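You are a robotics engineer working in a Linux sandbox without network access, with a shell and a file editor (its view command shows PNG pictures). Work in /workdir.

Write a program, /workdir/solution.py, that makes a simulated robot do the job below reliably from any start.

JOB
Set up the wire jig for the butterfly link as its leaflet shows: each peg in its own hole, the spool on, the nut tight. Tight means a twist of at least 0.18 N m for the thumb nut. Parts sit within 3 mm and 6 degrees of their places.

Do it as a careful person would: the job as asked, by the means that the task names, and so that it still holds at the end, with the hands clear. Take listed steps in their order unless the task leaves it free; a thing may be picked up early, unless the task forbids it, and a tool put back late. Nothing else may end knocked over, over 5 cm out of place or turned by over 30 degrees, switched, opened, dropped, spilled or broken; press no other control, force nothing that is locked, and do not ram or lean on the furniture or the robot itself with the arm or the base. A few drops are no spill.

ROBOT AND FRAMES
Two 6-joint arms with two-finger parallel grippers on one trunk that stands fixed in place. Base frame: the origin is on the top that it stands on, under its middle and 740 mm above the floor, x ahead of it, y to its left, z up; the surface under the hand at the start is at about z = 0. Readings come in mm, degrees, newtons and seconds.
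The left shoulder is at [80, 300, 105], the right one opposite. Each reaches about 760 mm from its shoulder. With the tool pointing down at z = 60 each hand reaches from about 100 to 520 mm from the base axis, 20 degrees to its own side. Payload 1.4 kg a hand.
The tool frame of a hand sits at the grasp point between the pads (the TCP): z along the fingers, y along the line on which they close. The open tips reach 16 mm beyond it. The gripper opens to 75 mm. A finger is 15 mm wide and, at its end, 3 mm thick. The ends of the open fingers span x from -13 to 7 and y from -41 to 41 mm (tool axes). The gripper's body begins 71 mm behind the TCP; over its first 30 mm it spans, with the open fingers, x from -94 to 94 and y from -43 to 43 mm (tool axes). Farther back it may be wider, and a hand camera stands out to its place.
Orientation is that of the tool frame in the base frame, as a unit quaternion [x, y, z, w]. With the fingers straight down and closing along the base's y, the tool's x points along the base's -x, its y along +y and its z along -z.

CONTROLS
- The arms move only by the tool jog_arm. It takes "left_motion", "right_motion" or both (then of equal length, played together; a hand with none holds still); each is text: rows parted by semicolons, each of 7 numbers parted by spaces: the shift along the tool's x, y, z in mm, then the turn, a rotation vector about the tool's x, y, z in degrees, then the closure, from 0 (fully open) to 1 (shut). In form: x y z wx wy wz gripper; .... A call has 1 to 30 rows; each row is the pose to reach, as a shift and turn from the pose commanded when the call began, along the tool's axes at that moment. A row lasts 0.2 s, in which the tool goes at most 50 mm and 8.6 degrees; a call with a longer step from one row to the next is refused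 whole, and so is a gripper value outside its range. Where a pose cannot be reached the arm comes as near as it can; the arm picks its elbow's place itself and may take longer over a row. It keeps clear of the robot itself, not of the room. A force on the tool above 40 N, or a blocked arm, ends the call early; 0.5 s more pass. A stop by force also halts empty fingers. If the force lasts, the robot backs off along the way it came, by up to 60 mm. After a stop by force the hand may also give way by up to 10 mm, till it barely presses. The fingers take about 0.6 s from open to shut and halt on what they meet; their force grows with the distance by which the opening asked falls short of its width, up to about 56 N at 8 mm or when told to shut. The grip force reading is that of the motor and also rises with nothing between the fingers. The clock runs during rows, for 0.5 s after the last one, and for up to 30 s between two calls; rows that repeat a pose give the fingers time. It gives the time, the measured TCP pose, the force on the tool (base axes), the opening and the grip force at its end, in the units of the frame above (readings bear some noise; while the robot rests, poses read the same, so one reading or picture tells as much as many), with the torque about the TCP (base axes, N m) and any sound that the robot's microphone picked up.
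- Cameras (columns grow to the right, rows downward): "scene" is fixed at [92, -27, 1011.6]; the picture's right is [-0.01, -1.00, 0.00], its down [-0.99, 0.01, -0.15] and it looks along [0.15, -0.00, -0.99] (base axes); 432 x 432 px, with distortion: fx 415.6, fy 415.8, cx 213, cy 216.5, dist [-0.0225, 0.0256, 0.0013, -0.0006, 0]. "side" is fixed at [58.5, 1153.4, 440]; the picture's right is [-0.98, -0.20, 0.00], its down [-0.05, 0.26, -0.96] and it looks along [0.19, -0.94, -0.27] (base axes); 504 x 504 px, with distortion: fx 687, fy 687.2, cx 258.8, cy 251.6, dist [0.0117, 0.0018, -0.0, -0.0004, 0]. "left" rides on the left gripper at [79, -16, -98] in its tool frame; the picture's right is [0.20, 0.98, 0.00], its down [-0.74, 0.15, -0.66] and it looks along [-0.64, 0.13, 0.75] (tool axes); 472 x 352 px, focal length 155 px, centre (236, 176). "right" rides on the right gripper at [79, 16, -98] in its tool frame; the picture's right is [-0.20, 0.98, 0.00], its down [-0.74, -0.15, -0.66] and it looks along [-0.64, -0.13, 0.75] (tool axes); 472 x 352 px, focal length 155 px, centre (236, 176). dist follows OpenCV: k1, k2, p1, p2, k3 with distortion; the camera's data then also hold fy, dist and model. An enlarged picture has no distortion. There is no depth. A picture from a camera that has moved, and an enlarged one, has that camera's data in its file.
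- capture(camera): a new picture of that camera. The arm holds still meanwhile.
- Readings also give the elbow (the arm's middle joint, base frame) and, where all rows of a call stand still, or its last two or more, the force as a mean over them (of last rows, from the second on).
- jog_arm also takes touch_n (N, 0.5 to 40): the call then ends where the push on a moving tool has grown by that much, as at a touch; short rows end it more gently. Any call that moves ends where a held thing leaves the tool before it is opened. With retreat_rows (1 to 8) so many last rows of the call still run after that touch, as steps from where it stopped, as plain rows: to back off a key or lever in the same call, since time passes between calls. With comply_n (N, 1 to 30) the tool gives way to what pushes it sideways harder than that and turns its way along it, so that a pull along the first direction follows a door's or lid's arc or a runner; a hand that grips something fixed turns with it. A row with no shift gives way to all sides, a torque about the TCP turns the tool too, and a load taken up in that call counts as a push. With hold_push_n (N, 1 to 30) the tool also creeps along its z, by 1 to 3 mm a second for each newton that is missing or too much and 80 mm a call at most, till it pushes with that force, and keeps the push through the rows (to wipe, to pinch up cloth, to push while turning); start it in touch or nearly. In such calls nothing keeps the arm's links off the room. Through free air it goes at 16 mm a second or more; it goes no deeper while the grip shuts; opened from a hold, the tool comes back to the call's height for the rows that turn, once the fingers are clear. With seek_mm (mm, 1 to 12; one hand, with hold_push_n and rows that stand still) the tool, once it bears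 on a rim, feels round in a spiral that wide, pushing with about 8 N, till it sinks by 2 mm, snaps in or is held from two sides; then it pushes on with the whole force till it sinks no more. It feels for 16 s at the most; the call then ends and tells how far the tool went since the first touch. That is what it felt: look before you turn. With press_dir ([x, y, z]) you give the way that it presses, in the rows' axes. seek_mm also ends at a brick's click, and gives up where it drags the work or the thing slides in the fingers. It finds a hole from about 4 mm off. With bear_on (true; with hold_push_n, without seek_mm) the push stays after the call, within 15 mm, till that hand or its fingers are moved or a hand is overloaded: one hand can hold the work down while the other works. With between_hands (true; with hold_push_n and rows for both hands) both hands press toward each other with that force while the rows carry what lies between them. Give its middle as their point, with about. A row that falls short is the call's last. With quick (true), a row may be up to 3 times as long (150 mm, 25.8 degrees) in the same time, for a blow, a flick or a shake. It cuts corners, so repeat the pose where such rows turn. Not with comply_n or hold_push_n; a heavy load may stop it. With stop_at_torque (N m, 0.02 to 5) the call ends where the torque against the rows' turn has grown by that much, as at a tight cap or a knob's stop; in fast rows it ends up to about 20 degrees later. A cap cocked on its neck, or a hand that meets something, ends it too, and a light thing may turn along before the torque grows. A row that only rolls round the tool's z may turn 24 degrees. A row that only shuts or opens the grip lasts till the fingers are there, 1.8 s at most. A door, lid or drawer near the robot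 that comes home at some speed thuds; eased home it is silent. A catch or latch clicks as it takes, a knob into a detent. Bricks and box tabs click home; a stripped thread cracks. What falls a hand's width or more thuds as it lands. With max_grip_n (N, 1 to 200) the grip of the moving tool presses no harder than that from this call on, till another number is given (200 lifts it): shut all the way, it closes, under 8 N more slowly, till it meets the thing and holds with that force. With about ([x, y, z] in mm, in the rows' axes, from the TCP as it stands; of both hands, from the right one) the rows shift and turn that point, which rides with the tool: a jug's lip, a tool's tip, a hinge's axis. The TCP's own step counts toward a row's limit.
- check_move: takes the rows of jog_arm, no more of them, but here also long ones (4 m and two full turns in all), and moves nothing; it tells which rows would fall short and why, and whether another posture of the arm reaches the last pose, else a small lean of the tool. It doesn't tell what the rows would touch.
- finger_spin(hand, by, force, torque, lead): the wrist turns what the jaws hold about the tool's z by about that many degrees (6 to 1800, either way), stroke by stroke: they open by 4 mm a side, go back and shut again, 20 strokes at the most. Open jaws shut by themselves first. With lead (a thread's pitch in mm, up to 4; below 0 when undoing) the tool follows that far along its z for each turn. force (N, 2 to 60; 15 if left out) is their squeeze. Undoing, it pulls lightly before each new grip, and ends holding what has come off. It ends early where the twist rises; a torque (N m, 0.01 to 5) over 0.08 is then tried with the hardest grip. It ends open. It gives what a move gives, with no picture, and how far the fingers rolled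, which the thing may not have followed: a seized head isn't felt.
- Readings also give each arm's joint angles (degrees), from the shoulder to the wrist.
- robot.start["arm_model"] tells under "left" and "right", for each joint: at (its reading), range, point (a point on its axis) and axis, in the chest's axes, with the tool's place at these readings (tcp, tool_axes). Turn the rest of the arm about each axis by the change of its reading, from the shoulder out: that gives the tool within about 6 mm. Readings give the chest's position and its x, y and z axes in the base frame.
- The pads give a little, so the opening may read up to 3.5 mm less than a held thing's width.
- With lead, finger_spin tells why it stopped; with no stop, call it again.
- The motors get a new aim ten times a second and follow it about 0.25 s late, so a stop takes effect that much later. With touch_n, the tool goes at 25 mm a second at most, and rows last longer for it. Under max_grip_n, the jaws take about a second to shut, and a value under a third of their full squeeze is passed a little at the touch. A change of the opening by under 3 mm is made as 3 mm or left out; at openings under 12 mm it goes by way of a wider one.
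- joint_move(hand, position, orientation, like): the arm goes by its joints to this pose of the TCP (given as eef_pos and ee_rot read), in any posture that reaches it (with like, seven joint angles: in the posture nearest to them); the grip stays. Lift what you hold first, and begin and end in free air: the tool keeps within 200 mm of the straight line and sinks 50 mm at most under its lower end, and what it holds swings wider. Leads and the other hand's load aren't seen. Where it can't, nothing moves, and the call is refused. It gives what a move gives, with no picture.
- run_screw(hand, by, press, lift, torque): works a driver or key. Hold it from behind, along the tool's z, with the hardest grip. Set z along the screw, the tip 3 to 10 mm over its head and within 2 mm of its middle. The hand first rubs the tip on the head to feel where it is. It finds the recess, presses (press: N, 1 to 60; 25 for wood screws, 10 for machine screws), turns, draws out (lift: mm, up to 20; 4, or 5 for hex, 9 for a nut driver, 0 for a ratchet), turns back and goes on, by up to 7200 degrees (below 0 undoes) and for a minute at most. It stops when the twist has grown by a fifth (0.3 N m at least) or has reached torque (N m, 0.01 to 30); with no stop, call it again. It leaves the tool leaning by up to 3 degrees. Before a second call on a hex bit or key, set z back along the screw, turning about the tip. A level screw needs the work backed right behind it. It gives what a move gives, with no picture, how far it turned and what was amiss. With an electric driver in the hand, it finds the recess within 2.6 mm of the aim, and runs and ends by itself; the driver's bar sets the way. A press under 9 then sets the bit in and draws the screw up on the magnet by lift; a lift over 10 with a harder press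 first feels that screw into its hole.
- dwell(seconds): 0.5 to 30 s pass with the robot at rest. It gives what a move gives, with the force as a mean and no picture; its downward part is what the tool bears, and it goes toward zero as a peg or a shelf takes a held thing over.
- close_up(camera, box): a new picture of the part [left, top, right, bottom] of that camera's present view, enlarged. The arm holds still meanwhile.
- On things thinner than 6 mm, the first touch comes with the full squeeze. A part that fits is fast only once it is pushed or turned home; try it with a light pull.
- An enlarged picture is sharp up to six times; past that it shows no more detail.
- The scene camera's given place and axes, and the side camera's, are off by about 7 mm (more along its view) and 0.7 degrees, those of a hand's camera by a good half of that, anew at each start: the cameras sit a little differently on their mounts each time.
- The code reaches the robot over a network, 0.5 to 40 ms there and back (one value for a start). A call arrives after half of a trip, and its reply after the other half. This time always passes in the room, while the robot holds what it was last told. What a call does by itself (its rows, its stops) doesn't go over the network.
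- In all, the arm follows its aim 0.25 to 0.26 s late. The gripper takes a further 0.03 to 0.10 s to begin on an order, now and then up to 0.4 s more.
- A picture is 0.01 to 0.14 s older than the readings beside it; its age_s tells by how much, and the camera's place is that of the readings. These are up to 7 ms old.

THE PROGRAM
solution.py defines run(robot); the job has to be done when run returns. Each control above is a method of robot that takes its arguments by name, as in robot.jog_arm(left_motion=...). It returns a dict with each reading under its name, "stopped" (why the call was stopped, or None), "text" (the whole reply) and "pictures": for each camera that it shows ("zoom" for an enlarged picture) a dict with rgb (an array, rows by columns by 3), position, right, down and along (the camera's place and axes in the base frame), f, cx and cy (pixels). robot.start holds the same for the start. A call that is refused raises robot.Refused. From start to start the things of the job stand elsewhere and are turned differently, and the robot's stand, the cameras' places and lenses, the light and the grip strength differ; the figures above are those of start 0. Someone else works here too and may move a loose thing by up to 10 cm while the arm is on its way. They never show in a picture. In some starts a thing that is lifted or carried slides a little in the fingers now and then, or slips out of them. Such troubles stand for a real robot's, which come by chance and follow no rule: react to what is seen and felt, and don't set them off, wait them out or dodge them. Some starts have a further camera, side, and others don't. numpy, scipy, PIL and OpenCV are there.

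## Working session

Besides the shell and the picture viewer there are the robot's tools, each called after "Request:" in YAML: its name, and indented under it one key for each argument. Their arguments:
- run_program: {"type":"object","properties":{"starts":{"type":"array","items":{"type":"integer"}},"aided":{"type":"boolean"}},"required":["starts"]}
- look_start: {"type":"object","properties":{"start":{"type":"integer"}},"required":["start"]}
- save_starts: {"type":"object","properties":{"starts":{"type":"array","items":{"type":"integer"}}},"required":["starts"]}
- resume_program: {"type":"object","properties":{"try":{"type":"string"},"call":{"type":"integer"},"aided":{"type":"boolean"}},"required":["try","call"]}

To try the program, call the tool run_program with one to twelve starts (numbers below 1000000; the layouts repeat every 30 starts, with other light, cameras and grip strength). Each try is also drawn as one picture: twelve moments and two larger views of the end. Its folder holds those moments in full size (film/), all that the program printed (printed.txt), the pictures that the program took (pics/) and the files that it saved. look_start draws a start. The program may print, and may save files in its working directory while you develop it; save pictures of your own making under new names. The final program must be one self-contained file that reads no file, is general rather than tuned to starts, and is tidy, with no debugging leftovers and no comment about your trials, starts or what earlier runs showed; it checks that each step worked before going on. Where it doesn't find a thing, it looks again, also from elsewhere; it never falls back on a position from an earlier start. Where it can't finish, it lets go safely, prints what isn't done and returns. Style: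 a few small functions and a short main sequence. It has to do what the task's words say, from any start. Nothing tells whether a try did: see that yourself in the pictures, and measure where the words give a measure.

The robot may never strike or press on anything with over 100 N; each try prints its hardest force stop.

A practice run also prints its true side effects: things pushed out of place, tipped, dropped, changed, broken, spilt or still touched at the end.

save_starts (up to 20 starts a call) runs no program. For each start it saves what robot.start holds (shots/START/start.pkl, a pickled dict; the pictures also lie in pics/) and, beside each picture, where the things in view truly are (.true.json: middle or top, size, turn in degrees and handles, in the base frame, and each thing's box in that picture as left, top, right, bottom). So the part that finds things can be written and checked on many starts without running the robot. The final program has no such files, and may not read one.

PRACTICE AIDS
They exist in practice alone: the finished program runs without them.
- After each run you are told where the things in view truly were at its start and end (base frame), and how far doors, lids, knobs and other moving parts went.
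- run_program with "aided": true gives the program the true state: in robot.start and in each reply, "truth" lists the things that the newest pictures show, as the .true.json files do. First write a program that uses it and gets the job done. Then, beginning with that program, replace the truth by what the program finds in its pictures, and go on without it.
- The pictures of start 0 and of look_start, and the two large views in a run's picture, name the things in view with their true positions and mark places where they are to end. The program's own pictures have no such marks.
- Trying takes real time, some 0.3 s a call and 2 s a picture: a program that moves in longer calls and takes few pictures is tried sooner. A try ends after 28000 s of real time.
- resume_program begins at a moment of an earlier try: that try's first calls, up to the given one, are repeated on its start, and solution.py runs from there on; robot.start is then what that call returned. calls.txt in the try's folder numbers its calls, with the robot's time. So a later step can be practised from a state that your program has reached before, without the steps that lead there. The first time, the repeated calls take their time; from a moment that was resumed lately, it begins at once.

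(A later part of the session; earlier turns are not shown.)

```bash
cd /workdir && ls && wc -l src/* && cat src/s0_head.py src/s1_geom.py
```

```text
__pycache__
my
pics
runs
shots
solution.py
src
start0
   84 src/s0_head.py
  115 src/s1_geom.py
  189 src/s2_view.py
  186 src/s2b_parts.py
   39 src/s2c_survey.py
  195 src/s3_arm.py
  102 src/s4_plan.py
  139 src/s5_cell.py
  165 src/s6_grasp.py
  318 src/s7_act.py
 1532 total
"""Set up the wire jig for the butterfly link.

Units are mm, degrees and newtons. All places are in the jig's frame: the origin lies on the table
under the middle of the plate, x runs from the stud toward the holes, y toward the leaflet, z up.
A part's frame has its origin in the middle of its body and z along its axis, up when it is fitted.
"""
import copy
import functools
import itertools
from dataclasses import dataclass

import cv2
import numpy as np
from scipy import ndimage
from scipy.optimize import least_squares
from scipy.spatial import cKDTree
from scipy.spatial.transform import Rotation

inv, norm = np.linalg.inv, np.linalg.norm
UP = np.array([0., 0., 1.])

# ---------------------------------------------------------------- the kit and its leaflet

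PLATE_TOP = 28.
HOLES = np.array([[-21.5 + 18 * col, 36. - 18 * row, PLATE_TOP] for row in range(5) for col in range(7)])
STUD = np.array([-72.5, 0., PLATE_TOP])
STUD_TOP = 82.
BOARD = np.array([[-252., -90, 0], [268, 190, 10]])
PLATE = np.array([[-107.5, -56, 0], [107.5, 56, PLATE_TOP]])
RACK = np.array([[138., -42, 0], [266, 102, 25]])
BASKET = np.array([[425., -115, 0], [690, 220, 95]])
LEAFLET_FOOT, LEAFLET_SPAN, LEAFLET_LEAN = 212., (-235., 270.), np.radians(27)
TILES = np.array([[x, y, 15.] for x in (-270, -70, 130, 330) for y in (-120, 105)])
OUTER_TILES = np.array([[x, y, 15.] for x, y in [(-480, -100), (-480, 130), (-370, 330), (400, 330), (-100, -320), (130, -320), (330, -320)]])
PITCH, NUT_TWIST = 1.25, .27

# (row, column) in the leaflet's view from above; the stud lies beside column 0
PATTERN = {"blue": [(2, 3), (0, 3), (3, 0), (3, 6)], "yellow": [(1, 1), (1, 5)], "red": [(4, 2), (4, 4)]}


@dataclass(frozen=True)
class Shape:
    """A solid of revolution: a body about the origin and, under it, a thinner stem (pin or boss)."""
    radius: float
    half: float
    stem_radius: float
    stem: float
    bore: float
    chamfer_contrast: float
    profile: tuple

    @property
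    def size(self):
        return norm(self.profile, axis=1).max()

    @property
    def girth(self):
        """About the length of its outline."""
        return 7 * self.radius + 4 * self.half

    def surface(self):
        angles = np.radians(np.arange(0, 360, 15))
        return np.vstack([np.c_[r * np.cos(angles), r * np.sin(angles), z + 0 * angles] for r, z in self.profile])


def peg_shape(r):
    return Shape(r, 9., 3., 11., 0., .3, ((0, -20), (2.1, -20), (3, -18.8), (3, -9), (r, -8.8), (r, 8), (r - 1, 9), (0, 9)))


SHAPES = {
    "blue": peg_shape(7.), "yellow": peg_shape(13.), "red": peg_shape(10.),
    "spool": Shape(25., 15., 0., 0., 4.5, .4, ((4.5, -15), (25, -15), (25, -12), (21.8, -12), (21.8, 12), (25, 12),
                                               (25, 15), (5.5, 15), (4.5, 14))),
    "collar": Shape(15., 4.5, 0., 0., 4.5, .4, ((5.5, -4.5), (14.4, -4.5), (15, -3.9), (15, 3.9), (14.4, 4.5),
                                                (5.5, 4.5), (4.5, 3.5), (4.5, -3.5))),
    "nut": Shape(13., 4.5, 7., 5., 4.1, .6, ((4.1, -9.5), (7.2, -9.5), (7.2, -4.5), (13.2, -4.4), (13.2, 3.1),
                                             (12.2, 4.5), (4.9, 4.5), (4.1, 3.7))),
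}


class Trouble(Exception):
    """A step that did not work."""


# ---------------------------------------------------------------- geometry

def frame(rotation=np.eye(3), position=(0, 0, 0)):
    pose = np.eye(4)
    pose[:3, :3], pose[:3, 3] = rotation, position
    return pose


def shift(vector):
    return frame(position=vector)


def screw(step):
    """The pose for a shift and a rotation vector."""
    return frame(cv2.Rodrigues(np.radians(np.array(step[3:], float)))[0], step[:3])


def unscrew(pose):
    return np.r_[pose[:3, 3], Rotation.from_matrix(pose[:3, :3]).as_rotvec(degrees=True)]


def turn(axis, angle):
    return screw(np.r_[0, 0, 0, np.eye(3)["xyz".index(axis)] * angle])


def turned(pose, centre, angle):
    """The pose turned clockwise about the upright through the centre."""
    return shift(centre) @ turn("z", -angle) @ shift(-centre) @ pose


def apply(pose, points):
    return np.asarray(points) @ pose[:3, :3].T + pose[:3, 3]


def unit(vectors):
    return vectors / (norm(vectors, axis=-1, keepdims=True) + 1e-12)


def angle_between(a, b):
    return np.degrees(np.arccos(np.clip(unit(a) @ unit(b), -1, 1)))


def frame_along(axis, position):
    """A pose whose z is the axis and whose y is level."""
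    return shift(position) @ turn("z", np.degrees(np.arctan2(axis[1], axis[0]))) @ turn("y", angle_between(UP, axis))


def directions(step, max_tilt):
    """Evenly spread axes, up to a tilt from upright."""
    tilts = np.radians(np.arange(0, max_tilt + 1, step))
    return np.array([[np.sin(tilt) * np.cos(angle), np.sin(tilt) * np.sin(angle), np.cos(tilt)] for tilt in tilts
                     for angle in np.linspace(0, 2 * np.pi, max(1, round(360 / step * np.sin(tilt))), endpoint=False)])


def aligned(pose, hold, goal):
    """The tool pose, turned least from the given one, that puts a part so held at the goal."""
    axis = (pose @ hold)[:3, 2]
    rotation = screw(np.r_[0, 0, 0, unit(np.cross(axis, goal[:3, 2])) * angle_between(axis, goal[:3, 2])]) @ frame(pose[:3, :3])
    return shift(goal[:3, 3]) @ rotation @ shift(-hold[:3, 3])


def tool_pose(position, heading, pitch=0.):
    """Fingers down, the camera behind as seen along the heading; a pitch lowers the camera's side."""
    return shift(position) @ turn("z", heading) @ turn("y", 180 - pitch)


def box_distance(points, box):
    gap = np.maximum(box[0] - points, points - box[1])
    return norm(np.maximum(gap, 0), axis=-1) + np.minimum(gap.max(-1), 0)


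def cylinder_distance(points, radius, low, high):
    gap = np.stack([np.hypot(points[..., 0], points[..., 1]) - radius,
                    np.maximum(low - points[..., 2], points[..., 2] - high)], -1)
    return norm(np.maximum(gap, 0), axis=-1) + np.minimum(gap.max(-1), 0)


@dataclass(eq=False)
class Part:
    kind: str
    pose: np.ndarray
    score: float = 0.
    fitted: bool = False

    @property
    def shape(self):
        return SHAPES[self.kind]

    @property
    def centre(self):
        return self.pose[:3, 3]

    @property
    def axis(self):
        return self.pose[:3, 2]

    @property
    def nose(self):
        """The middle of the end that goes first when it is fitted."""
        return self.centre - (self.shape.half + self.shape.stem) * self.axis

    @property
    def tilt(self):
        return angle_between(UP, self.axis)

    def apart(self, other):
        """How far the two middles lie apart, seen from above."""
        return norm((self.centre - other.centre)[:2])

    def distance(self, points):
        local, shape = apply(inv(self.pose), points), self.shape
        return np.minimum(cylinder_distance(local, shape.radius, -shape.half, shape.half),
                          cylinder_distance(local, shape.stem_radius, -shape.half - shape.stem, 0))
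```

```bash
cd /workdir && cat src/s2_view.py src/s2b_parts.py
```

```text
# ---------------------------------------------------------------- pictures

class View:
    """An enlarged picture and the pose from which it was taken."""

    def __init__(self, picture, pose, arm=None):
        self.rgb, self.pose, self.arm = picture["rgb"].astype(np.float32), pose, arm
        self.f, self.middle = picture["f"], np.array([picture["cx"], picture["cy"]]) - .5
        if arm:
            self.reading, self.joints, self.opening = camera_pose(picture) @ inv(arm.mount), arm.joints, arm.opening

    @property
    def eye(self):
        return self.pose[:3, 3]

    def project(self, local):
        return self.middle + self.f * local[..., :2] / np.maximum(local[..., 2:], 1.)

    def pixels(self, points):
        return self.project((points - self.eye) @ self.pose[:3, :3])

    def rays(self, pixels):
        flat = (np.asarray(pixels, float) - self.middle) / self.f
        return unit(np.concatenate([flat, np.ones_like(flat[..., :1])], -1) @ self.pose[:3, :3].T)

    def at_height(self, pixels, z):
        rays = self.rays(pixels)
        return self.eye + rays * (z - self.eye[2]) / rays[..., 2:]

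    def contains(self, pixels, border=0.):
        return ((pixels >= border) & (pixels <= np.array(self.rgb.shape[1::-1]) - 1 - border)).all(-1)

    def shows(self, points):
        """Which points lie in the picture and not behind a finger of the hand that took it."""
        shown = self.contains(self.pixels(points), 3)
        if self.arm:
            points, eye = apply(self.arm.lens @ inv(self.pose), points), self.arm.lens[:3, 3]
            x, y, z = (points[:, None] + unit(eye - points)[:, None] * np.arange(0, 90, 2.)[:, None]).T
            depth = np.abs(y) - self.opening / 2
            shown &= ~((z < TIP + 1) & (x < 8) & (x > finger_back(z) - 1) & (depth > -.4) & (depth < 6.5 - .2 * z)).any(0)
        return shown

    def smooth(self):
        return cv2.GaussianBlur(self.rgb, (0, 0), .9)

    def facing(self, centre, radius, scale):
        """The view turned straight at the centre and cut to the radius, scale pixels to the mm."""
        view, half = copy.copy(self), int(radius * scale)
        view.pose, view.f = frame_along(centre - self.eye, self.eye), scale * norm(centre - self.eye)
        view.middle = np.array([half, half], float)
        grid = np.stack(np.meshgrid(*[np.arange(2 * half + 1)] * 2), -1)
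        view.rgb = sample(cv2.GaussianBlur(self.rgb, (0, 0), .35 * self.f / view.f), self.pixels(self.eye + 100 * view.rays(grid)))
        return view

    def from_above(self, low, high, z, scale):
        """The picture as a map of the level z, scale pixels to the mm, and where it is covered."""
        xs, ys = np.meshgrid(np.arange(low[0], high[0], 1 / scale), np.arange(low[1], high[1], 1 / scale))
        pixels = self.pixels(np.stack([xs, ys, np.full_like(xs, z)], -1))
        return sample(self.rgb, pixels), self.contains(pixels)


def sample(image, pixels):
    grid = pixels.astype(np.float32).reshape(len(pixels), -1, 2)
    values = cv2.remap(image, grid, None, cv2.INTER_LINEAR, borderMode=cv2.BORDER_REPLICATE)
    return values.reshape(pixels.shape[:-1] + image.shape[2:])


def close_up(cell, camera, pose, centre, radius):
    """An enlarged picture of the ball about the centre, by a camera at that pose."""
    whole = View(cell.robot.start["pictures"][camera], pose)
    corners = whole.pixels(centre + radius * directions(45, 180))
    size = np.array(whole.rgb.shape[1::-1])
    half = size / 2 * np.clip((np.ptp(corners, axis=0) / size).max(), 1 / 6, 1)
    middle = np.clip((corners.min(0) + corners.max(0)) / 2, half, size - half)
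    box = [int(round(value)) for value in (*(middle - half), *(middle + half))]
    return cell.call("close_up", camera=camera, box=box)["pictures"]["zoom"]


def look(cell, arm, centre, radius):
    """A view of a place in the room from a hand's camera or, with no arm, from the scene camera."""
    if arm is None:
        return View(close_up(cell, "scene", cell.scene_pose, centre, radius), cell.scene_pose)
    picture = close_up(cell, arm.name, arm.pose @ arm.lens, centre, radius)
    return View(picture, arm.local @ arm.corrected(camera_pose(picture) @ inv(arm.mount), arm.joints) @ arm.lens, arm)


def look_at_hand(arm, centre, radius):
    """A view in the tool frame."""
    return View(close_up(arm.cell, arm.name, arm.lens, np.array(centre), radius), arm.lens, arm)


# ---------------------------------------------------------------- finding the jig

def dark_spots(view, low, high, scale=3):
    """Middles of the round dark spots, as large as the jig's holes, at the level of its plate."""
    level = PLATE_TOP - 1
    image, covered = view.from_above(low, high, level, scale)
    grey = cv2.GaussianBlur(image.mean(2), (0, 0), .4 * scale)
    ground = cv2.morphologyEx(grey, cv2.MORPH_CLOSE, cv2.getStructuringElement(cv2.MORPH_ELLIPSE, (11 * scale,) * 2))
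    dark = 1 - grey / (ground + 3)
    response = cv2.GaussianBlur(np.clip(dark - .25, 0, .3), (0, 0), 2 * scale)
    covered = ndimage.minimum_filter(covered, 11 * scale, mode="constant")
    peaks = (response == ndimage.maximum_filter(response, 8 * scale)) & (response > .07) & covered
    spots, reach = [], 5 * scale
    for row, col in np.argwhere(peaks):
        patch = np.clip(dark[row - reach:row + reach + 1, col - reach:col + reach + 1] - .65 * dark[row, col], 0, .1)
        if patch.any() and not patch[[0, -1]].any() and not patch[:, [0, -1]].any():
            spots.append([*(low + (ndimage.center_of_mass(patch)[::-1] + np.array([col, row]) - reach) / scale), level])
    return np.array(spots).reshape(-1, 3)


def match_grid(spots, max_shift):
    """Pair the spots with the jig's holes by growing the grid from a seed; gives both lists of indices."""
    best, grid = (0, [], []), HOLES[:, :2]
    if len(spots) < 8:
        return best[1:]
    tree = cKDTree(spots[:, :2])
    crowded = np.argsort(tree.query(spots[:, :2], 8)[0].sum(1))
    for seed, hole in itertools.product(spots[crowded[:3], :2], grid):
        if norm(seed - hole) > max_shift:
            continue
        placed = grid + seed - hole
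        for reach, tolerance in ((27, 5), (45, 3), (200, 3), (200, 2)):
            gaps, nearest = tree.query(placed)
            good = (gaps < tolerance) & (norm(grid - hole, axis=1) < reach)
            warp = cv2.findHomography(grid[good], spots[nearest[good], :2])[0] if good.sum() >= 5 else None
            if warp is None:
                break
            placed = cv2.perspectiveTransform(grid[None], warp)[0]
        else:
            best = max(best, (good.sum() - .01 * norm(seed - hole), np.flatnonzero(good), nearest[good]), key=lambda m: m[0])
    return best[1:]


def resect(view, points, pixels, spread):
    """The view's pose that best explains the pixels, given how far off it may be (mm, degrees)."""
    spread = np.repeat(spread, 3)

    def errors(step):
        seen = view.project(apply(inv(view.pose @ screw(step)), points))
        return np.r_[(seen - pixels).ravel() / .35, step / spread]

    return view.pose @ screw(least_squares(errors, np.zeros(6), loss="soft_l1").x)


def register(view, max_shift, spread):
    """Correct the view's pose by the jig's holes; gives the indices of the holes that it shows."""
    low, high = HOLES.min(0)[:2] - max_shift - 10, HOLES.max(0)[:2] + max_shift + 10
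    spots = dark_spots(view, low, high)
    holes, chosen = match_grid(spots, max_shift)
    if len(holes) < 8:
        return []
    view.pose = resect(view, HOLES[holes] - UP, view.pixels(spots[chosen]), spread)
    return holes


def find_jig(cell):
    """Place the robot and the scene camera in the jig's frame."""
    cell.base = np.eye(4)
    cell.scene_pose = camera_pose(cell.robot.start["pictures"]["scene"])
    for middle in ((290, 30), (290, 200), (290, -140)):
        view = look(cell, None, np.r_[middle, PLATE_TOP], 210)
        spots = dark_spots(view, np.subtract(middle, 230.), np.add(middle, 230.), 2)
        if len(spots) < 30:
            continue
        gaps, near = cKDTree(spots).query(spots, 5)
        links = (spots[near] - spots[:, None])[np.abs(gaps - 18) < 1.5]
        field = np.median(spots[(np.abs(gaps - 18) < 1.5).sum(1) >= 3], axis=0)
        heading = np.degrees(np.angle(((links[:, 0] + 1j * links[:, 1]) ** 4).sum())) / 4
        found = []
        for quarter in range(4):
            base = shift(HOLES.mean(0) * [1, 1, 0]) @ turn("z", -heading - 90 * quarter) @ shift(-field * [1, 1, 0])
            holes, chosen = match_grid(apply(base, spots), 40)
            if len(holes) >= 28:
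                base = shift((HOLES[holes] - apply(base, spots[chosen])).mean(0) * [1, 1, 0]) @ base
                ends = apply(inv(base), [[x, y, PLATE_TOP] for x in (-55, 122) for y in (-45, -25, 25, 45)])
                light = sample(view.rgb, view.pixels(ends)).mean(1)
                found.append((light[:4].mean() - light[4:].mean(), base))
        if found:
            cell.base = max(found, key=lambda guess: guess[0])[1]
            cell.scene_pose = cell.base @ cell.scene_pose
            view = look(cell, None, HOLES.mean(0), 90)
            if len(register(view, 8, (9, .7))) >= 25:
                cell.scene_pose = view.pose
                return
    raise Trouble("the jig was not found")


# ---------------------------------------------------------------- seeing the parts

def ramp(values, zero, one):
    return np.clip((values - zero) / (one - zero), 0, 1)


def tint(rgb, kind):
    """How much each pixel has the colour of that kind of part, from 0 to 1."""
    hue, saturation, value = cv2.split(cv2.cvtColor(rgb / 255, cv2.COLOR_RGB2HSV))

    def near(middle, width, least):
        return ramp(np.abs((hue - middle + 180) % 360 - 180), width + 4, width) * ramp(saturation, least - .12, least)

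    if kind == "collar":
        return ramp(saturation, .36, .26) * ramp(value, .25, .45)
    if kind == "spool":
        return np.maximum(ramp(value, .6, .45) * (1 - near(125, 55, .15)), near(24, 10, .65))
    if kind == "nut":
        return np.maximum(near(48, 14, .56), ramp(value, .95, 1) * near(52, 14, .1))
    return near(*{"blue": (222, 18, .33), "red": (358, 10, .52), "yellow": (50, 10, .52)}[kind])


@functools.lru_cache(maxsize=None)
def own_outline(shape, polar, distance):
    """Visible edges (points, directions, weights) of a shape seen from a place in its x-z plane."""
    eye = distance * np.array([np.sin(np.radians(polar)) + 1e-6, 0, np.cos(np.radians(polar))])
    corners = np.array(shape.profile, float)
    sides = np.roll(corners, -1, 0) - corners
    normals, edges = unit(sides[:, ::-1] * [1, -1]), []
    for i, (r, z) in enumerate(corners):
        angles = np.linspace(0, 2 * np.pi, int(2 * np.pi * r), endpoint=False)
        cos, sin = np.cos(angles), np.sin(angles)
        before, after = (out * (eye[0] * cos - r) + up * (eye[2] - z) > 0 for out, up in normals[[i - 1, i]])
        crease = .6 if normals[i - 1] @ normals[i] < .5 else shape.chamfer_contrast
        edges.append(np.c_[r * cos, r * sin, z + 0 * cos, -sin, cos, 0 * cos, (before ^ after) + crease * (before & after)])
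        out, up = normals[i]
        if out > .1 and abs(r - up * (eye[2] - z) / out) < eye[0]:
            cos = (r - up * (eye[2] - z) / out) / eye[0]
            line = corners[i] + np.arange(.5, norm(sides[i]))[:, None] * unit(sides[i])
            for sin in np.sqrt(1 - cos ** 2) * np.array([-1, 1]):
                plane = np.array([[cos, sin, 0], [0, 0, 1]])
                edges.append(np.c_[line @ plane, np.tile([*unit(sides[i]) @ plane, 1], (len(line), 1))])
    edges = np.vstack(edges)
    sight = edges[:, None, :3] + unit(eye - edges[:, :3])[:, None] * np.arange(1, 45, 1.5)[:, None]
    off_axis = np.hypot(sight[..., 0], sight[..., 1])
    outside = corners[:np.argmax(corners[:, 1]) + 1]
    blocked = (off_axis >= 1.23 * shape.bore) & (off_axis < np.interp(sight[..., 2], *outside.T[::-1], 0, 0) - .2)
    edges = edges[(edges[:, 6] > 0) & ~blocked.any(1)]
    return edges[:, :3], edges[:, 3:6], edges[:, 6]


def outline(part, view):
    """The part's visible edges: their places, pixels, normals in the picture and weights."""
    eye = apply(inv(part.pose), view.eye)
    points, directions, weights = own_outline(part.shape, round(angle_between(UP, eye)), 1.2 ** round(np.log(norm(eye)) / np.log(1.2)))
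    pose = part.pose @ turn("z", np.degrees(np.arctan2(eye[1], eye[0])))
    points = apply(pose, points)
    pixels = view.pixels(points)
    along = unit(view.pixels(points + .1 * directions @ pose[:3, :3].T) - pixels)
    return points, pixels, along[:, ::-1] * [1, -1], weights


def evidence(view, kind, blur):
    """For each pixel, the direction of its edge (as a doubled angle) and whether it has the part's colour."""
    image = cv2.GaussianBlur(np.log(view.rgb + 25), (0, 0), .7)
    image += image - image.mean(2, keepdims=True)
    slope = cv2.Sobel(image, -1, 1, 0) + 1j * cv2.Sobel(image, -1, 0, 1)
    field = (slope ** 2).sum(2) / ((np.abs(slope) ** 2).sum(2) + .25 ** 2)
    edges = cv2.GaussianBlur(np.dstack([field.real, field.imag]), (0, 0), blur)
    return np.dstack([edges, tint(view.rgb, kind)]).astype(np.float32)


def template(part, view, reach):
    """What the evidence looks like about a part that lies in the middle of the view."""
    points, pixels, normals, weights = outline(part, view)
    pixels = np.round(pixels - view.middle + reach).astype(np.int32)
    doubled = (normals[:, 0] + 1j * normals[:, 1]) ** 2 * weights / part.shape.girth
    image = np.zeros((2 * reach + 1, 2 * reach + 1, 3), np.float32)
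    np.add.at(image, (pixels[:, 1], pixels[:, 0], slice(0, 2)), np.c_[doubled.real, doubled.imag])
    body = np.zeros(image.shape[:2], np.float32)
    pin = ((points - part.centre) @ part.axis < -part.shape.half - .1) & (part.shape.bore == 0)
    cv2.fillConvexPoly(body, cv2.convexHull(pixels[~pin]), 1)
    around = cv2.dilate(body, np.ones((5, 5))) - body
    image[..., 2] = .5 * body / body.sum() - .3 * (part.shape.bore == 0) * around / around.sum()
    return image, .25 * weights.sum() / part.shape.girth


def match(view, kind, centre, radius, axes, scale, blur=1.):
    """Score the part for each axis, row and column about the centre; also gives a place's line of sight."""
    size = SHAPES[kind].size + 3
    view, reach = view.facing(centre, radius + size, scale), int(size * scale)
    field, scores = evidence(view, kind, blur), []
    for axis in axes:
        image, cost = template(Part(kind, frame_along(axis, centre)), view, reach)
        scores.append(cv2.matchTemplate(field, image, cv2.TM_CCORR) - cost)
    return np.array(scores), lambda row, col: view.rays([col + reach, row + reach])


def resting(kind, axis, eye, ray):
    """The part, slid along a line of sight till it touches what lies under it."""
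    rim = SHAPES[kind].surface() @ frame_along(axis, eye)[:3, :3].T
    heights = np.arange(60., 0, -.5)
    centres = eye + ray * ((heights - eye[2]) / ray[2])[:, None]
    points = centres[:, None] + rim
    gaps = np.min([points[..., 2]] + [box_distance(points, box + [[2, 2, 0], [-2, -2, 0]]) for box in (BOARD, PLATE, RACK)], axis=(0, 2))
    return Part(kind, frame_along(axis, centres[np.argmax(gaps < .25)]))


def edge_offsets(view, pixels, normals, reach):
    """How far along its normal the nearest clear edge lies from each pixel, and how clear it is."""
    steps = np.arange(-np.ceil(reach) - 1, np.ceil(reach) + 1.1, .5)
    lines = sample(view.smooth, pixels[:, None] + normals[:, None] * steps[:, None])
    slope = np.gradient(lines, .5, axis=1)
    strength = norm(2 * slope - slope.mean(2, keepdims=True), axis=2) / (lines.mean((1, 2))[:, None] + 25)
    strength = ndimage.gaussian_filter1d(strength, 1.2, axis=1)
    left, middle, right = strength[:, :-2], strength[:, 1:-1], strength[:, 2:]
    merit = (middle >= left) * (middle > right) * np.sqrt(middle) * np.exp(-(steps[1:-1] / reach) ** 2)
    best = np.arange(len(pixels)), merit.argmax(1)
    left, middle, right = left[best], middle[best], right[best]
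    offsets = steps[1:-1][best[1]] + .25 * (right - left) / np.maximum(2 * middle - left - right, 1e-9)
    clear = (merit[best] > 0) * middle ** 2 / (middle ** 2 + .035 ** 2)
    return offsets * (clear > 0), clear


def refine(part, view, spread):
    """Fit the part's pose to the edges in the view. The spread (mm, degrees) tells how far off it may be."""
    prior, total, part = 1 / np.square(spread), np.zeros(6), Part(part.kind, part.pose)
    for reach in (2., 1.5, 1., 1., .7, .7, .5):
        points, pixels, normals, weights = outline(part, view)
        weights, scale = weights * view.shows(points), view.f / ((part.centre - view.eye) @ view.pose[:3, 2])
        offsets, clear = edge_offsets(view, pixels, normals, max(reach * scale, 1.5))
        pull = np.stack([((view.pixels(points + .01 * way) - pixels) * normals).sum(1) for way in np.eye(3)], 1) * 100
        slope = np.c_[pull, np.radians(np.cross(points - part.centre, pull))]
        agree = clear / (1 + (offsets / max(.35 * reach * scale, .6)) ** 2) ** 2
        trust = weights ** 2 * agree / (1 + .15 * scale) ** 2
        step = np.linalg.solve(np.diag(prior) + slope.T @ (slope * trust[:, None]), slope.T @ (trust * offsets) - prior * total)
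        total += step
        part.pose = screw(np.r_[part.centre + step[:3], step[3:]]) @ frame(part.pose[:3, :3])
    part.score = (weights * (agree - .25)).sum() / part.shape.girth
    return part


def locate(guess, view, radius, axes, spread):
    """The pose near the guess, starting from one of the axes, that best explains the view."""
    scores, ray = match(view, guess.kind, guess.centre, radius, axes, 2.)
    merits, found = scores.max((1, 2)), []
    for i, farther in itertools.product(np.argsort(-merits)[:5], (-1.4, 0, 1.4)):
        sight = ray(*np.unravel_index(scores[i].argmax(), scores[i].shape))
        centre = view.eye + sight * (norm(guess.centre - view.eye) + farther * spread[2])
        found.append(refine(Part(guess.kind, frame_along(axes[i], centre)), view, spread))
        found[-1].score += merits[i]
    return max(found, key=lambda part: part.score)


def all_axes(kind):
    return directions(15, 180 if SHAPES[kind].stem else 90)


def axes_near(axis):
    return directions(7, 14) @ frame_along(axis, (0, 0, 0))[:3, :3].T


def levelled(part, view):
    """The part fitted again as standing or lying exactly, if it nearly does."""
    axis = -part.axis if part.tilt > 90 and not part.shape.stem else part.axis
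    if 6 < part.tilt % 90 < 84:
        return Part(part.kind, frame_along(axis, part.centre), part.score)
    axis = axis * ([0, 0, 1] if abs(axis[2]) > .5 else [1, 1, 0])
    return Part(part.kind, refine(Part(part.kind, frame_along(axis, part.centre)), view, [3, 3, 3, .4, .4, 5]).pose, part.score)


def slid(part, eye, centre, weights=np.eye(3)):
    """The part moved along its line of sight to where it is nearest to the centre."""
    ray = part.centre - eye
    return Part(part.kind, shift(ray * (ray @ weights @ (centre - part.centre)) / (ray @ weights @ ray)) @ part.pose, part.score)


def grounded(part, eye):
    """A picture tells little of a part's distance, so take it from what the part seems to rest on."""
    top = resting(part.kind, part.axis, eye, part.centre - eye).centre
    for drop in (0, part.shape.stem):
        if abs(top[2] - drop - part.centre[2]) < 5:
            return slid(part, eye, top - drop * UP, np.diag(UP))
    return part
```

```bash
cd /workdir && cat src/s2c_survey.py src/s3_arm.py src/s4_plan.py src/s5_cell.py
```

```text
def likely_places(kind, tiles):
    """The places in the tiles (view, centre, radius) that look most like that kind of part."""
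    axes, found = directions(20, 60) if kind in ("collar", "nut") else directions(60, 60), []
    for view, centre, radius in tiles:
        scores, ray = match(view, kind, centre, radius, axes, 1.)
        best = scores.max(0)
        peaks = np.argwhere((best == ndimage.maximum_filter(best, 15)) & (best > .4))
        found += [(best[row, col], axes[scores[:, row, col].argmax()], view.eye, ray(row, col)) for row, col in peaks]
    places = []
    for _, *sight in sorted(found, key=lambda peak: -peak[0]):
        centre = resting(kind, *sight).centre
        on_leaflet = centre[1] > LEAFLET_FOOT + 5 and LEAFLET_SPAN[0] - 20 < centre[0] < LEAFLET_SPAN[1] + 20
        if not on_leaflet and box_distance(centre, BASKET) > 0 and all(norm(centre - other) > 13 for other in places):
            places.append(centre)
            yield centre


def seen_from_afar(kind, view, centre):
    axes = all_axes(kind)
    scores, ray = match(view, kind, centre, 6, axes, 2.)
    scores[0] += .1
    i, row, col = np.unravel_index(scores.argmax(), scores.shape)
    part = resting(kind, axes[i], view.eye, ray(row, col))
    part.score = scores.max()
    return part


def survey(cell, tiles):
    """Add to the known parts those that the tiles show."""
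    for kind in ("blue", "red", "spool", "yellow", "nut", "collar"):
        missing = len(PATTERN.get(kind, [kind])) - sum(part.kind == kind for part in cell.parts)
        free = (place for place in likely_places(kind, tiles)
                if all(norm((place - part.centre)[:2]) > part.shape.radius + 4 for part in cell.parts))
        found = [seen_from_afar(kind, look(cell, tiles[0][0].arm, place, 40), place)
                 for place in itertools.islice(free, missing and missing + 1)]
        note('survey', kind, [(p.centre.round(0).tolist(), round(p.tilt), round(float(p.score), 2)) for p in found])  #dbg
        cell.parts += [part for part in sorted(found, key=lambda part: -part.score)[:missing] if part.score > .7]


# ---------------------------------------------------------------- the arms

JOINTS = [0, 1, 3, 4, 5, 6]
OPEN = 75.
TIP = 16.


def finger_back(z):
    """Tool x of a finger's sloping edge; its straight edge, toward the camera, is at x = 7."""
    return np.interp(z, [-50, -38, -14, TIP], [-97, -56, -28.5, -5])


def hand_spheres(opening, side):
    """Spheres (x, y, z, radius) that outline the hand in the tool frame, padded away from the tips."""
    spheres = []
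    for z, sign in itertools.product([16, 13, 10, 6, 2, -3, -9, -16, -24, -32, -40, -50, -60], (-1, 1)):
        thickness, pad = 3 + (TIP - z) * .25, (TIP - z) * .06
        for x in np.linspace(finger_back(z), 7, 4 + int((TIP - z) / 10)):
            spheres += [(x, sign * (opening / 2 + y), z, pad) for y in (0, thickness)]
    reach = max(38., opening / 2 + 18)
    spheres += [(x, y * reach, -73, 16) for x in (-82, -55, -28, -2) for y in (-1, -.5, 0, .5, 1)]
    spheres += [(-43, 0, z, 36) for z in (-105, -135, -165, -195)] + [(-82, 0, -102, 24)]
    spheres += [(x, -side * 12, -120 + x * .12, 12) for x in (5, 25, 45, 65)] + [(93, -side * 16, -108, 23)]
    return np.array(spheres, float)


def camera_pose(picture):
    axes = np.column_stack([picture["right"], picture["down"], picture["along"]])
    return frame(Rotation.from_matrix(axes).as_matrix(), picture["position"])


class Arm:
    """One arm: its kinematics, the errors found in them, and its moves."""

    def __init__(self, cell, name):
        self.cell, self.name, self.side = cell, name, 1 if name == "left" else -1
        start = cell.robot.start
        model = start["arm_model"][name]
        self.home, self.limits = np.array(model["at"])[JOINTS], np.array(model["range"])[JOINTS]
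        self.points = np.array(model["point"])[JOINTS] + start["chest position"]
        self.axes = unit(np.array(model["axis"])[JOINTS])
        self.home_pose = frame(Rotation.from_matrix(np.array(model["tool_axes"]).T).as_matrix(),
                               np.add(model["tcp"], start["chest position"]))
        self.mount = inv(self.reading) @ camera_pose(start["pictures"][name])
        self.lens, self.offsets, self.stand_error = self.mount, np.zeros(6), np.zeros(3)
        self.tool_error, self.local = np.eye(4), np.eye(4)
        self.closure, self.held = 0., None

    @property
    def reading(self):
        state = self.cell.state
        return frame(Rotation.from_quat(state[self.name + "_ee_rot"]).as_matrix(), state[self.name + "_eef_pos"])

    @property
    def joints(self):
        return np.array(self.cell.state[self.name + "_joint angles"])[JOINTS]

    @property
    def opening(self):
        return self.cell.state[self.name + "_opening"]

    @property
    def force(self):
        return self.cell.base[:3, :3] @ self.cell.state[self.name + "_ft_force"]

    @property
    def twist(self):
        """The torque against a clockwise turn about the upright."""
        return self.cell.state[self.name + "_moment"][2]

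    @property
    def pose(self):
        return self.local @ self.corrected(self.reading, self.joints)

    @property
    def load(self):
        """The held part as it lies in the room."""
        return Part(self.held.kind, self.pose @ self.held.pose)

    @property
    def base(self):
        return self.cell.base @ shift(self.stand_error)

    @property
    def foot(self):
        return apply(self.base, self.points[0])

    def chain(self, joints):
        """The tool's pose and each joint's point and axis in the base frame."""
        rotation, position, points, axes = np.eye(3), np.zeros(3), [], []
        for point, axis, angle in zip(self.points, self.axes, np.radians(joints - self.home)):
            points.append(rotation @ point + position)
            axes.append(rotation @ axis)
            rotation = rotation @ cv2.Rodrigues(axis * angle)[0]
            position = points[-1] - rotation @ point
        return frame(rotation, position) @ self.home_pose, np.array(points), np.array(axes)

    def forward(self, joints):
        return self.base @ self.chain(joints + self.offsets)[0] @ self.tool_error

    def corrected(self, reading, joints):
        """Where the tool truly is when the motors read this pose."""
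        return self.forward(joints) @ inv(self.chain(joints)[0]) @ reading

    def solve(self, pose, near=None, margin=3.):
        """The joint readings that put the tool at the pose, or None."""
        goal = inv(self.base) @ pose @ inv(self.tool_error)
        if near is None:
            away = goal[:3, 3] - 150 * goal[:3, 2] - self.points[0]
            near = np.array([np.degrees(np.arctan2(away[1], away[0])) * self.axes[0, 2], 20, 85, 55, 90, 0])
        joints, weight, last = near.copy(), np.array([1, 1, 1, 3, 3, 3.]), np.inf
        for _ in range(30):
            tool, points, axes = self.chain(joints + self.offsets)
            twist = np.degrees(cv2.Rodrigues(goal[:3, :3] @ tool[:3, :3].T)[0][:, 0])
            error = np.r_[goal[:3, 3] - tool[:3, 3], twist] * weight
            if norm(error) < .03:
                return joints
            if abs(last - norm(error)) < .005 * last:
                break
            last = norm(error)
            slope = np.vstack([np.radians(np.cross(axes, tool[:3, 3] - points)).T, axes.T]) * weight[:, None]
            step = np.linalg.solve(slope.T @ slope + .02 * np.eye(6), slope.T @ error)
            joints = np.clip(joints + step * min(1, 35 / np.abs(step).max()),
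                             self.limits[:, 0] + margin, self.limits[:, 1] - margin)
        return None

    def slack(self, joints):
        """Degrees to the nearest joint limit."""
        return np.minimum(joints - self.limits[:, 0], self.limits[:, 1] - joints).min()

    def spheres(self, joints, hand):
        """The hand's spheres and those of wrist and forearm, placed in the room."""
        tool, points, _ = self.chain(joints + self.offsets)
        links = np.vstack([np.linspace(points[2], points[3], 5), points[4]])
        centres = apply(self.base, np.vstack([apply(tool @ self.tool_error, hand[:, :3]), links]))
        return centres, np.r_[hand[:, 3], [45.] * len(links)]

    def rows(self, steps):
        return "; ".join(" ".join(f"{value:.3f}" for value in (*step, self.closure)) for step in steps)

    def jog(self, steps, **options):
        """Play the rows; gives whether they ended at the torque asked."""
        stopped = self.cell.call("jog_arm", **{self.name + "_motion": self.rows(steps)}, **options)["stopped"]
        if stopped and not ("stop_at_torque" in options and "torque" in stopped):
            raise Trouble(stopped)
        return bool(stopped)

    def steps_to(self, poses):
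        """The rows that take the tool from where it is through the poses."""
        joints, steps = self.joints, []
        for pose in poses:
            joints = self.solve(inv(self.local) @ pose, joints, margin=0.)
            if joints is None:
                raise Trouble(f"the {self.name} arm cannot reach there")
            steps.append(unscrew(inv(self.reading) @ self.chain(joints)[0]))
        return steps

    def glide(self, step):
        """Go in a straight line and let the joints come to rest."""
        count = int(np.clip(np.ceil(max(norm(step[:3]) / 10, norm(step[3:]) / 6)), 1, 28))
        self.jog([step * min(i + 1, count) / count for i in range(count + 2)])

    def move(self, pose):
        self.glide(*self.steps_to([pose]))

    def nudge(self, vector):
        """Shift the tool without turning it, so that the wrist's friction stays as it is."""
        self.glide(np.r_[vector @ self.pose[:3, :3], 0, 0, 0])

    def roll(self, centre, angle, **options):
        """Turn the tool clockwise about the upright through the centre."""
        angles = np.linspace(0, angle, int(np.ceil(abs(angle) / 7.5)) + 1)[1:]
        steps = self.steps_to([turned(self.pose, centre, part_way) for part_way in angles])
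        return self.jog(steps + steps[-1:], **options)

    def settle(self, pose, within):
        """Go to the pose and make up for what the soft joints leave undone."""
        self.move(pose)
        for _ in range(4):
            if norm(unscrew(inv(self.pose) @ pose)[3:]) > 1.8:
                self.move(pose)
            elif norm((pose - self.pose)[:3, 3]) > within:
                self.nudge(.7 * (pose - self.pose)[:3, 3])

    def follow(self, path):
        """Go through a row of joint readings."""
        poses = [self.reading] + [self.chain(joints)[0] for joints in path]
        for first in range(0, len(path), 20):
            self.jog([unscrew(inv(poses[first]) @ pose) for pose in poses[first + 1:first + 21]])

    def grip(self, opening, **options):
        self.closure = float(np.clip(1 - opening / OPEN, 0, 1))
        self.jog([np.zeros(6)] * 2, **options)


# ---------------------------------------------------------------- keeping clear of things

def room_distance(cell, points, ignore=()):
    """Distance from each point to the table, the furniture, the robot's stands and the parts."""
    x, y, z = points.T
    leaflet = np.maximum.reduce([(LEAFLET_FOOT - y) * np.cos(LEAFLET_LEAN) + z * np.sin(LEAFLET_LEAN),
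                                 LEAFLET_SPAN[0] - x, x - LEAFLET_SPAN[1], z - 270])
    in_base = apply(inv(cell.base), points)
    found = [z, leaflet, cylinder_distance(points - STUD * [1, 1, 0], 4, 0, STUD_TOP),
             cylinder_distance(in_base, 56, 0, 45), cylinder_distance(in_base, 40, 0, 90),
             cylinder_distance(in_base + np.outer(z, [.35, 0, 0]), 35, 0, 1000)]
    found += [box_distance(points, box) for box in (BOARD, PLATE, RACK, BASKET)]
    found += [cylinder_distance(in_base - arm.points[0] * [1, 1, 0], 55, 0, 140) for arm in cell.arms]
    found += [part.distance(points) for part in cell.parts if part not in ignore]
    return np.min(found, axis=0)


def loaded_hand(arm):
    """The hand's spheres as it is now, with one for what it holds."""
    hand = hand_spheres(arm.opening, arm.side)
    if arm.held is None:
        return hand
    shape = arm.held.shape
    return np.vstack([hand, [*arm.held.centre, np.hypot(shape.radius, shape.half)],
                      [*apply(arm.held.pose, [0, 0, -shape.half - shape.stem]), shape.stem_radius]])


def clearance(arm, joints, hand, ignore=()):
    centres, radii = arm.spheres(joints, hand)
    return (room_distance(arm.cell, centres, ignore) - radii).min()


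def gap_between(first, second):
    """The least gap between two sets of spheres."""
    (a, radii_a), (b, radii_b) = first, second
    squares = (a * a).sum(1)[:, None] + (b * b).sum(1) - 2 * a @ b.T
    return (np.sqrt(np.maximum(squares, 0)) - radii_a[:, None] - radii_b).min()


def joint_line(arm, start, goal):
    """Joint readings from start to goal, in steps that fit a row."""
    poses = [arm.chain(joints)[0] for joints in np.linspace(start, goal, 9)]
    steps = np.array([unscrew(inv(a) @ b) for a, b in zip(poses, poses[1:])])
    count = int(np.ceil(8 * max(norm(steps[:, :3], axis=1).max() / 36, norm(steps[:, 3:], axis=1).max() / 7, .01)))
    return list(np.linspace(start, goal, count + 1)[1:])


def raised(arm, joints, height):
    """A posture with the tool so much higher, leaning outward if it has to."""
    pose = arm.forward(joints)
    outward = unit((pose[:3, 3] - arm.foot) * [1, 1, 0])
    for lean in (0, 12, 25):
        goal = screw(np.r_[pose[:3, 3] + height * (UP - .3 * outward), np.cross(outward, UP) * lean]) @ frame(pose[:3, :3])
        found = arm.solve(goal, joints)
        if found is not None:
            return found
    return joints


def travel(arm, goal):
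    """Go to a posture by the shortest of some ways that keep clear of everything."""
    start, hand, other = arm.joints, loaded_hand(arm), arm.cell.other(arm)
    other_spheres = other.spheres(other.joints, loaded_hand(other))

    def room(joints):
        return min(clearance(arm, joints, hand), gap_between(arm.spheres(joints, hand), other_spheres))

    def ways():
        yield [start, goal]
        for height in (30, 60, 100):
            first, last = raised(arm, start, height), raised(arm, goal, height)
            yield [start, first, last, goal]
            yield [start, first, np.r_[(first[0] + last[0]) / 2, -15, 100, 65, 90, (first[5] + last[5]) / 2], last, goal]

    ends, best = (room(start), room(goal)), (-np.inf, None)
    for stops in ways():
        path = [joints for a, b in zip(stops, stops[1:]) for joints in joint_line(arm, a, b)]
        checks = np.vstack([np.linspace(a, b, 3)[1:] for a, b in zip([start] + path, path)])
        wanted = np.minimum.reduce([np.full(len(checks), 22.), ends[0] - 2 + 2. * np.arange(len(checks)),
                                    ends[1] - 2 + 2. * np.arange(len(checks))[::-1]])
        spare = min(room(joints) - least for joints, least in zip(checks, wanted))
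        best = max(best, (spare, path), key=lambda way: way[0])
        if spare >= 0:
            break
    if best[0] < -14:
        raise Trouble(f"no clear way for the {arm.name} arm")
    arm.local = np.eye(4)
    arm.follow(best[1])


def park(arm):
    """Fold the arm over its stand, out of the scene camera's way."""
    goal = np.array([55. * arm.side * arm.axes[0, 2], -35, 108, 80, 90, 0])
    if np.abs(arm.joints - goal).max() > 5:
        travel(arm, goal)


def heading_from(arm, position):
    away = position - arm.foot
    return np.degrees(np.arctan2(away[1], away[0]))


# ---------------------------------------------------------------- the robot in its room

class Cell:
    """The robot, its latest readings and what is known of the things before it."""

    def __init__(self, robot):
        self.robot, self.state = robot, robot.start
        self.base, self.scene_pose, self.parts = np.eye(4), np.eye(4), []
        self.arms = [Arm(self, "left"), Arm(self, "right")]

    def other(self, arm):
        return self.arms[arm is self.arms[0]]

    def loose(self, kind):
        return [part for part in self.parts if part.kind == kind and not part.fitted]

    def call(self, control, **arguments):
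        try:
            reply = getattr(self.robot, control)(**arguments)
        except self.robot.Refused as refusal:
            raise Trouble(f"{control} was refused: {refusal}") from refusal
        if "left_eef_pos" in reply:
            self.state = reply
        return reply


def postures_over(arm, place, slants):
    """For each swing and pitch, a posture about so from which the hand's camera overlooks the place."""
    hand = hand_spheres(OPEN, arm.side)
    for swing, pitch in slants:
        for scale, extra in itertools.product((1, .6, .3), (0, 10, 20, -20)):
            pose = tool_pose(place, heading_from(arm, place) + swing * scale, pitch + extra) @ shift([-25, 0, -115])
            joints = arm.solve(pose, margin=5.)
            if joints is not None and clearance(arm, joints, hand) > 25:
                yield joints
                break


def finger_outline():
    """Points on the open fingers' outline in the tool frame, and the outline's direction there."""
    corners = np.array([[7, 7.35, -10.8], [7, 2.7, TIP], [7, 0, TIP], [-5, 0, TIP], [-28.5, 0, -14]]) + [0, OPEN / 2, 0]
    edges = [np.c_[np.linspace(a, b, count + 2)[1:-1] * [1, sign, 1], np.tile(unit(a - b) * [sign, 1, sign], (count, 1))]
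             for sign in (1, -1) for a, b, count in zip(corners, corners[1:], (16, 3, 8, 16))]
    return np.hsplit(np.vstack(edges), 2)


def find_lens(arm, views):
    """The camera's pose in the tool frame, from the fingers' outline against several backgrounds."""
    view, (points, along), error = views[0], finger_outline(), np.zeros(6)
    view.rgb, view.pose = np.mean([other.rgb for other in views], axis=0), arm.mount
    normals = unit(view.pixels(points + along) - view.pixels(points))[:, ::-1] * [1, -1]
    local, light = apply(inv(arm.mount), points), np.log(view.smooth.mean(2) + 10)
    for step in (2.5, .8):
        trials = error[:3] + step * np.array(list(itertools.product(range(-6, 7), repeat=3))) * [1, 1, 1.5]
        pixels = view.project(local - trials[:, None])
        contrast = sample(light, pixels + 3 * step * normals) - sample(light, pixels - 3 * step * normals)
        error[:3] = trials[np.tanh(3 * contrast).mean(1).argmax()]

    def seen(values):
        return view.project(apply(inv(screw(values)), local))

    for reach in (5, 3, 2):
        pixels = seen(error)
        offsets, clear = edge_offsets(view, pixels, normals, reach)
        error = least_squares(lambda values: np.r_[2 * clear * (((seen(values) - pixels) * normals).sum(1) - offsets),
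                                                   values / np.repeat([8, .3], 3)], error, loss="soft_l1").x
    return arm.mount @ screw(error)


def fit_errors(cell, sights):
    """Find the robot's place and each arm's offsets from sights of the jig."""
    base = cell.base
    spread = np.r_[25, 25, 1, np.tile([1.2, .5, 1.2, 2.5, 2.5, 2.5, 2, 1, 2.5, .4, .4, .4, 4, 4, 4], 2)]

    def adopt(values):
        cell.base = base @ screw([*values[:2], 0, 0, 0, values[2]])
        for arm, own in zip(cell.arms, values[3:].reshape(2, -1)):
            arm.offsets, arm.tool_error = own[:6], screw(own[6:12])
            arm.stand_error = own[12:] + (arm.home_pose - arm.chain(arm.home + arm.offsets)[0])[:3, 3]

    def errors(values):
        adopt(values)
        misses = [unscrew(inv(view.arm.corrected(view.reading, view.joints)) @ view.pose @ inv(view.arm.lens)) for view in sights]
        return np.r_[values / spread, (misses / np.array([.6, .6, .6, .2, .25, .4])).ravel()]

    adopt(least_squares(errors, np.zeros(len(spread)), loss="soft_l1", f_scale=2.).x)


def calibrate(cell):
    """Let each hand's camera look at its fingers and at the jig, and learn the arm's errors from that."""
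    sights = []
    for arm in cell.arms:
        fingers, before = [], len(sights)
        for joints in postures_over(arm, HOLES.mean(0), ((0, 8), (-60, 15), (60, 15), (15, 35), (-25, 0))):
            travel(arm, joints)
            fingers.append(look_at_hand(arm, [0, 0, 10], 58))
            doubt = 25 if len(sights) > before else 70
            view = look(cell, arm, HOLES.mean(0), 60 + doubt)
            if len(register(view, doubt, (30, 10))) >= 31:
                sights.append(view)
                fit_errors(cell, sights)
        park(arm)
        if len(sights) < before + 2:
            raise Trouble(f"the {arm.name} camera did not see the jig")
        arm.lens = find_lens(arm, fingers)
        fit_errors(cell, sights)


def look_around(cell):
    """With both arms out of the way, see anew where the jig and the loose parts are."""
    for arm in cell.arms:
        park(arm)
    view = look(cell, None, HOLES.mean(0), 90)
    if len(register(view, 8, (4, .3))) >= 15:
        moved = view.pose @ inv(cell.scene_pose)
        moved = screw([*(apply(moved, HOLES) - HOLES).mean(0)[:2], 0, 0, 0, unscrew(moved)[5]])
        note('jig moved', unscrew(moved))  #dbg
        cell.base, cell.scene_pose = moved @ cell.base, moved @ cell.scene_pose
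    cell.parts = [part for part in cell.parts if part.fitted]
    survey(cell, [(look(cell, None, centre, 175), centre, 150) for centre in TILES])


def search(cell, kind):
    """Look farther out for a part that is missing, and then from the hands."""
    survey(cell, [(look(cell, None, centre, 175), centre, 150) for centre in OUTER_TILES])
    for x, y in itertools.product(range(-330, 400, 140), (-170, -40, 90, 190)):
        if cell.loose(kind):
            return
        centre = np.array([x, y, 15.])
        arm = min(cell.arms, key=lambda arm: norm(arm.foot - centre))
        for joints in postures_over(arm, centre, [(0, 25)]):
            park(cell.other(arm))
            travel(arm, joints)
            spots = [centre + [*offset, 0] for offset in itertools.product((-35, 35), repeat=2)]
            survey(cell, [(look(cell, arm, spot, 65), spot, 45) for spot in spots])
    if not cell.loose(kind):
        raise Trouble(f"no {kind} is to be seen")
```

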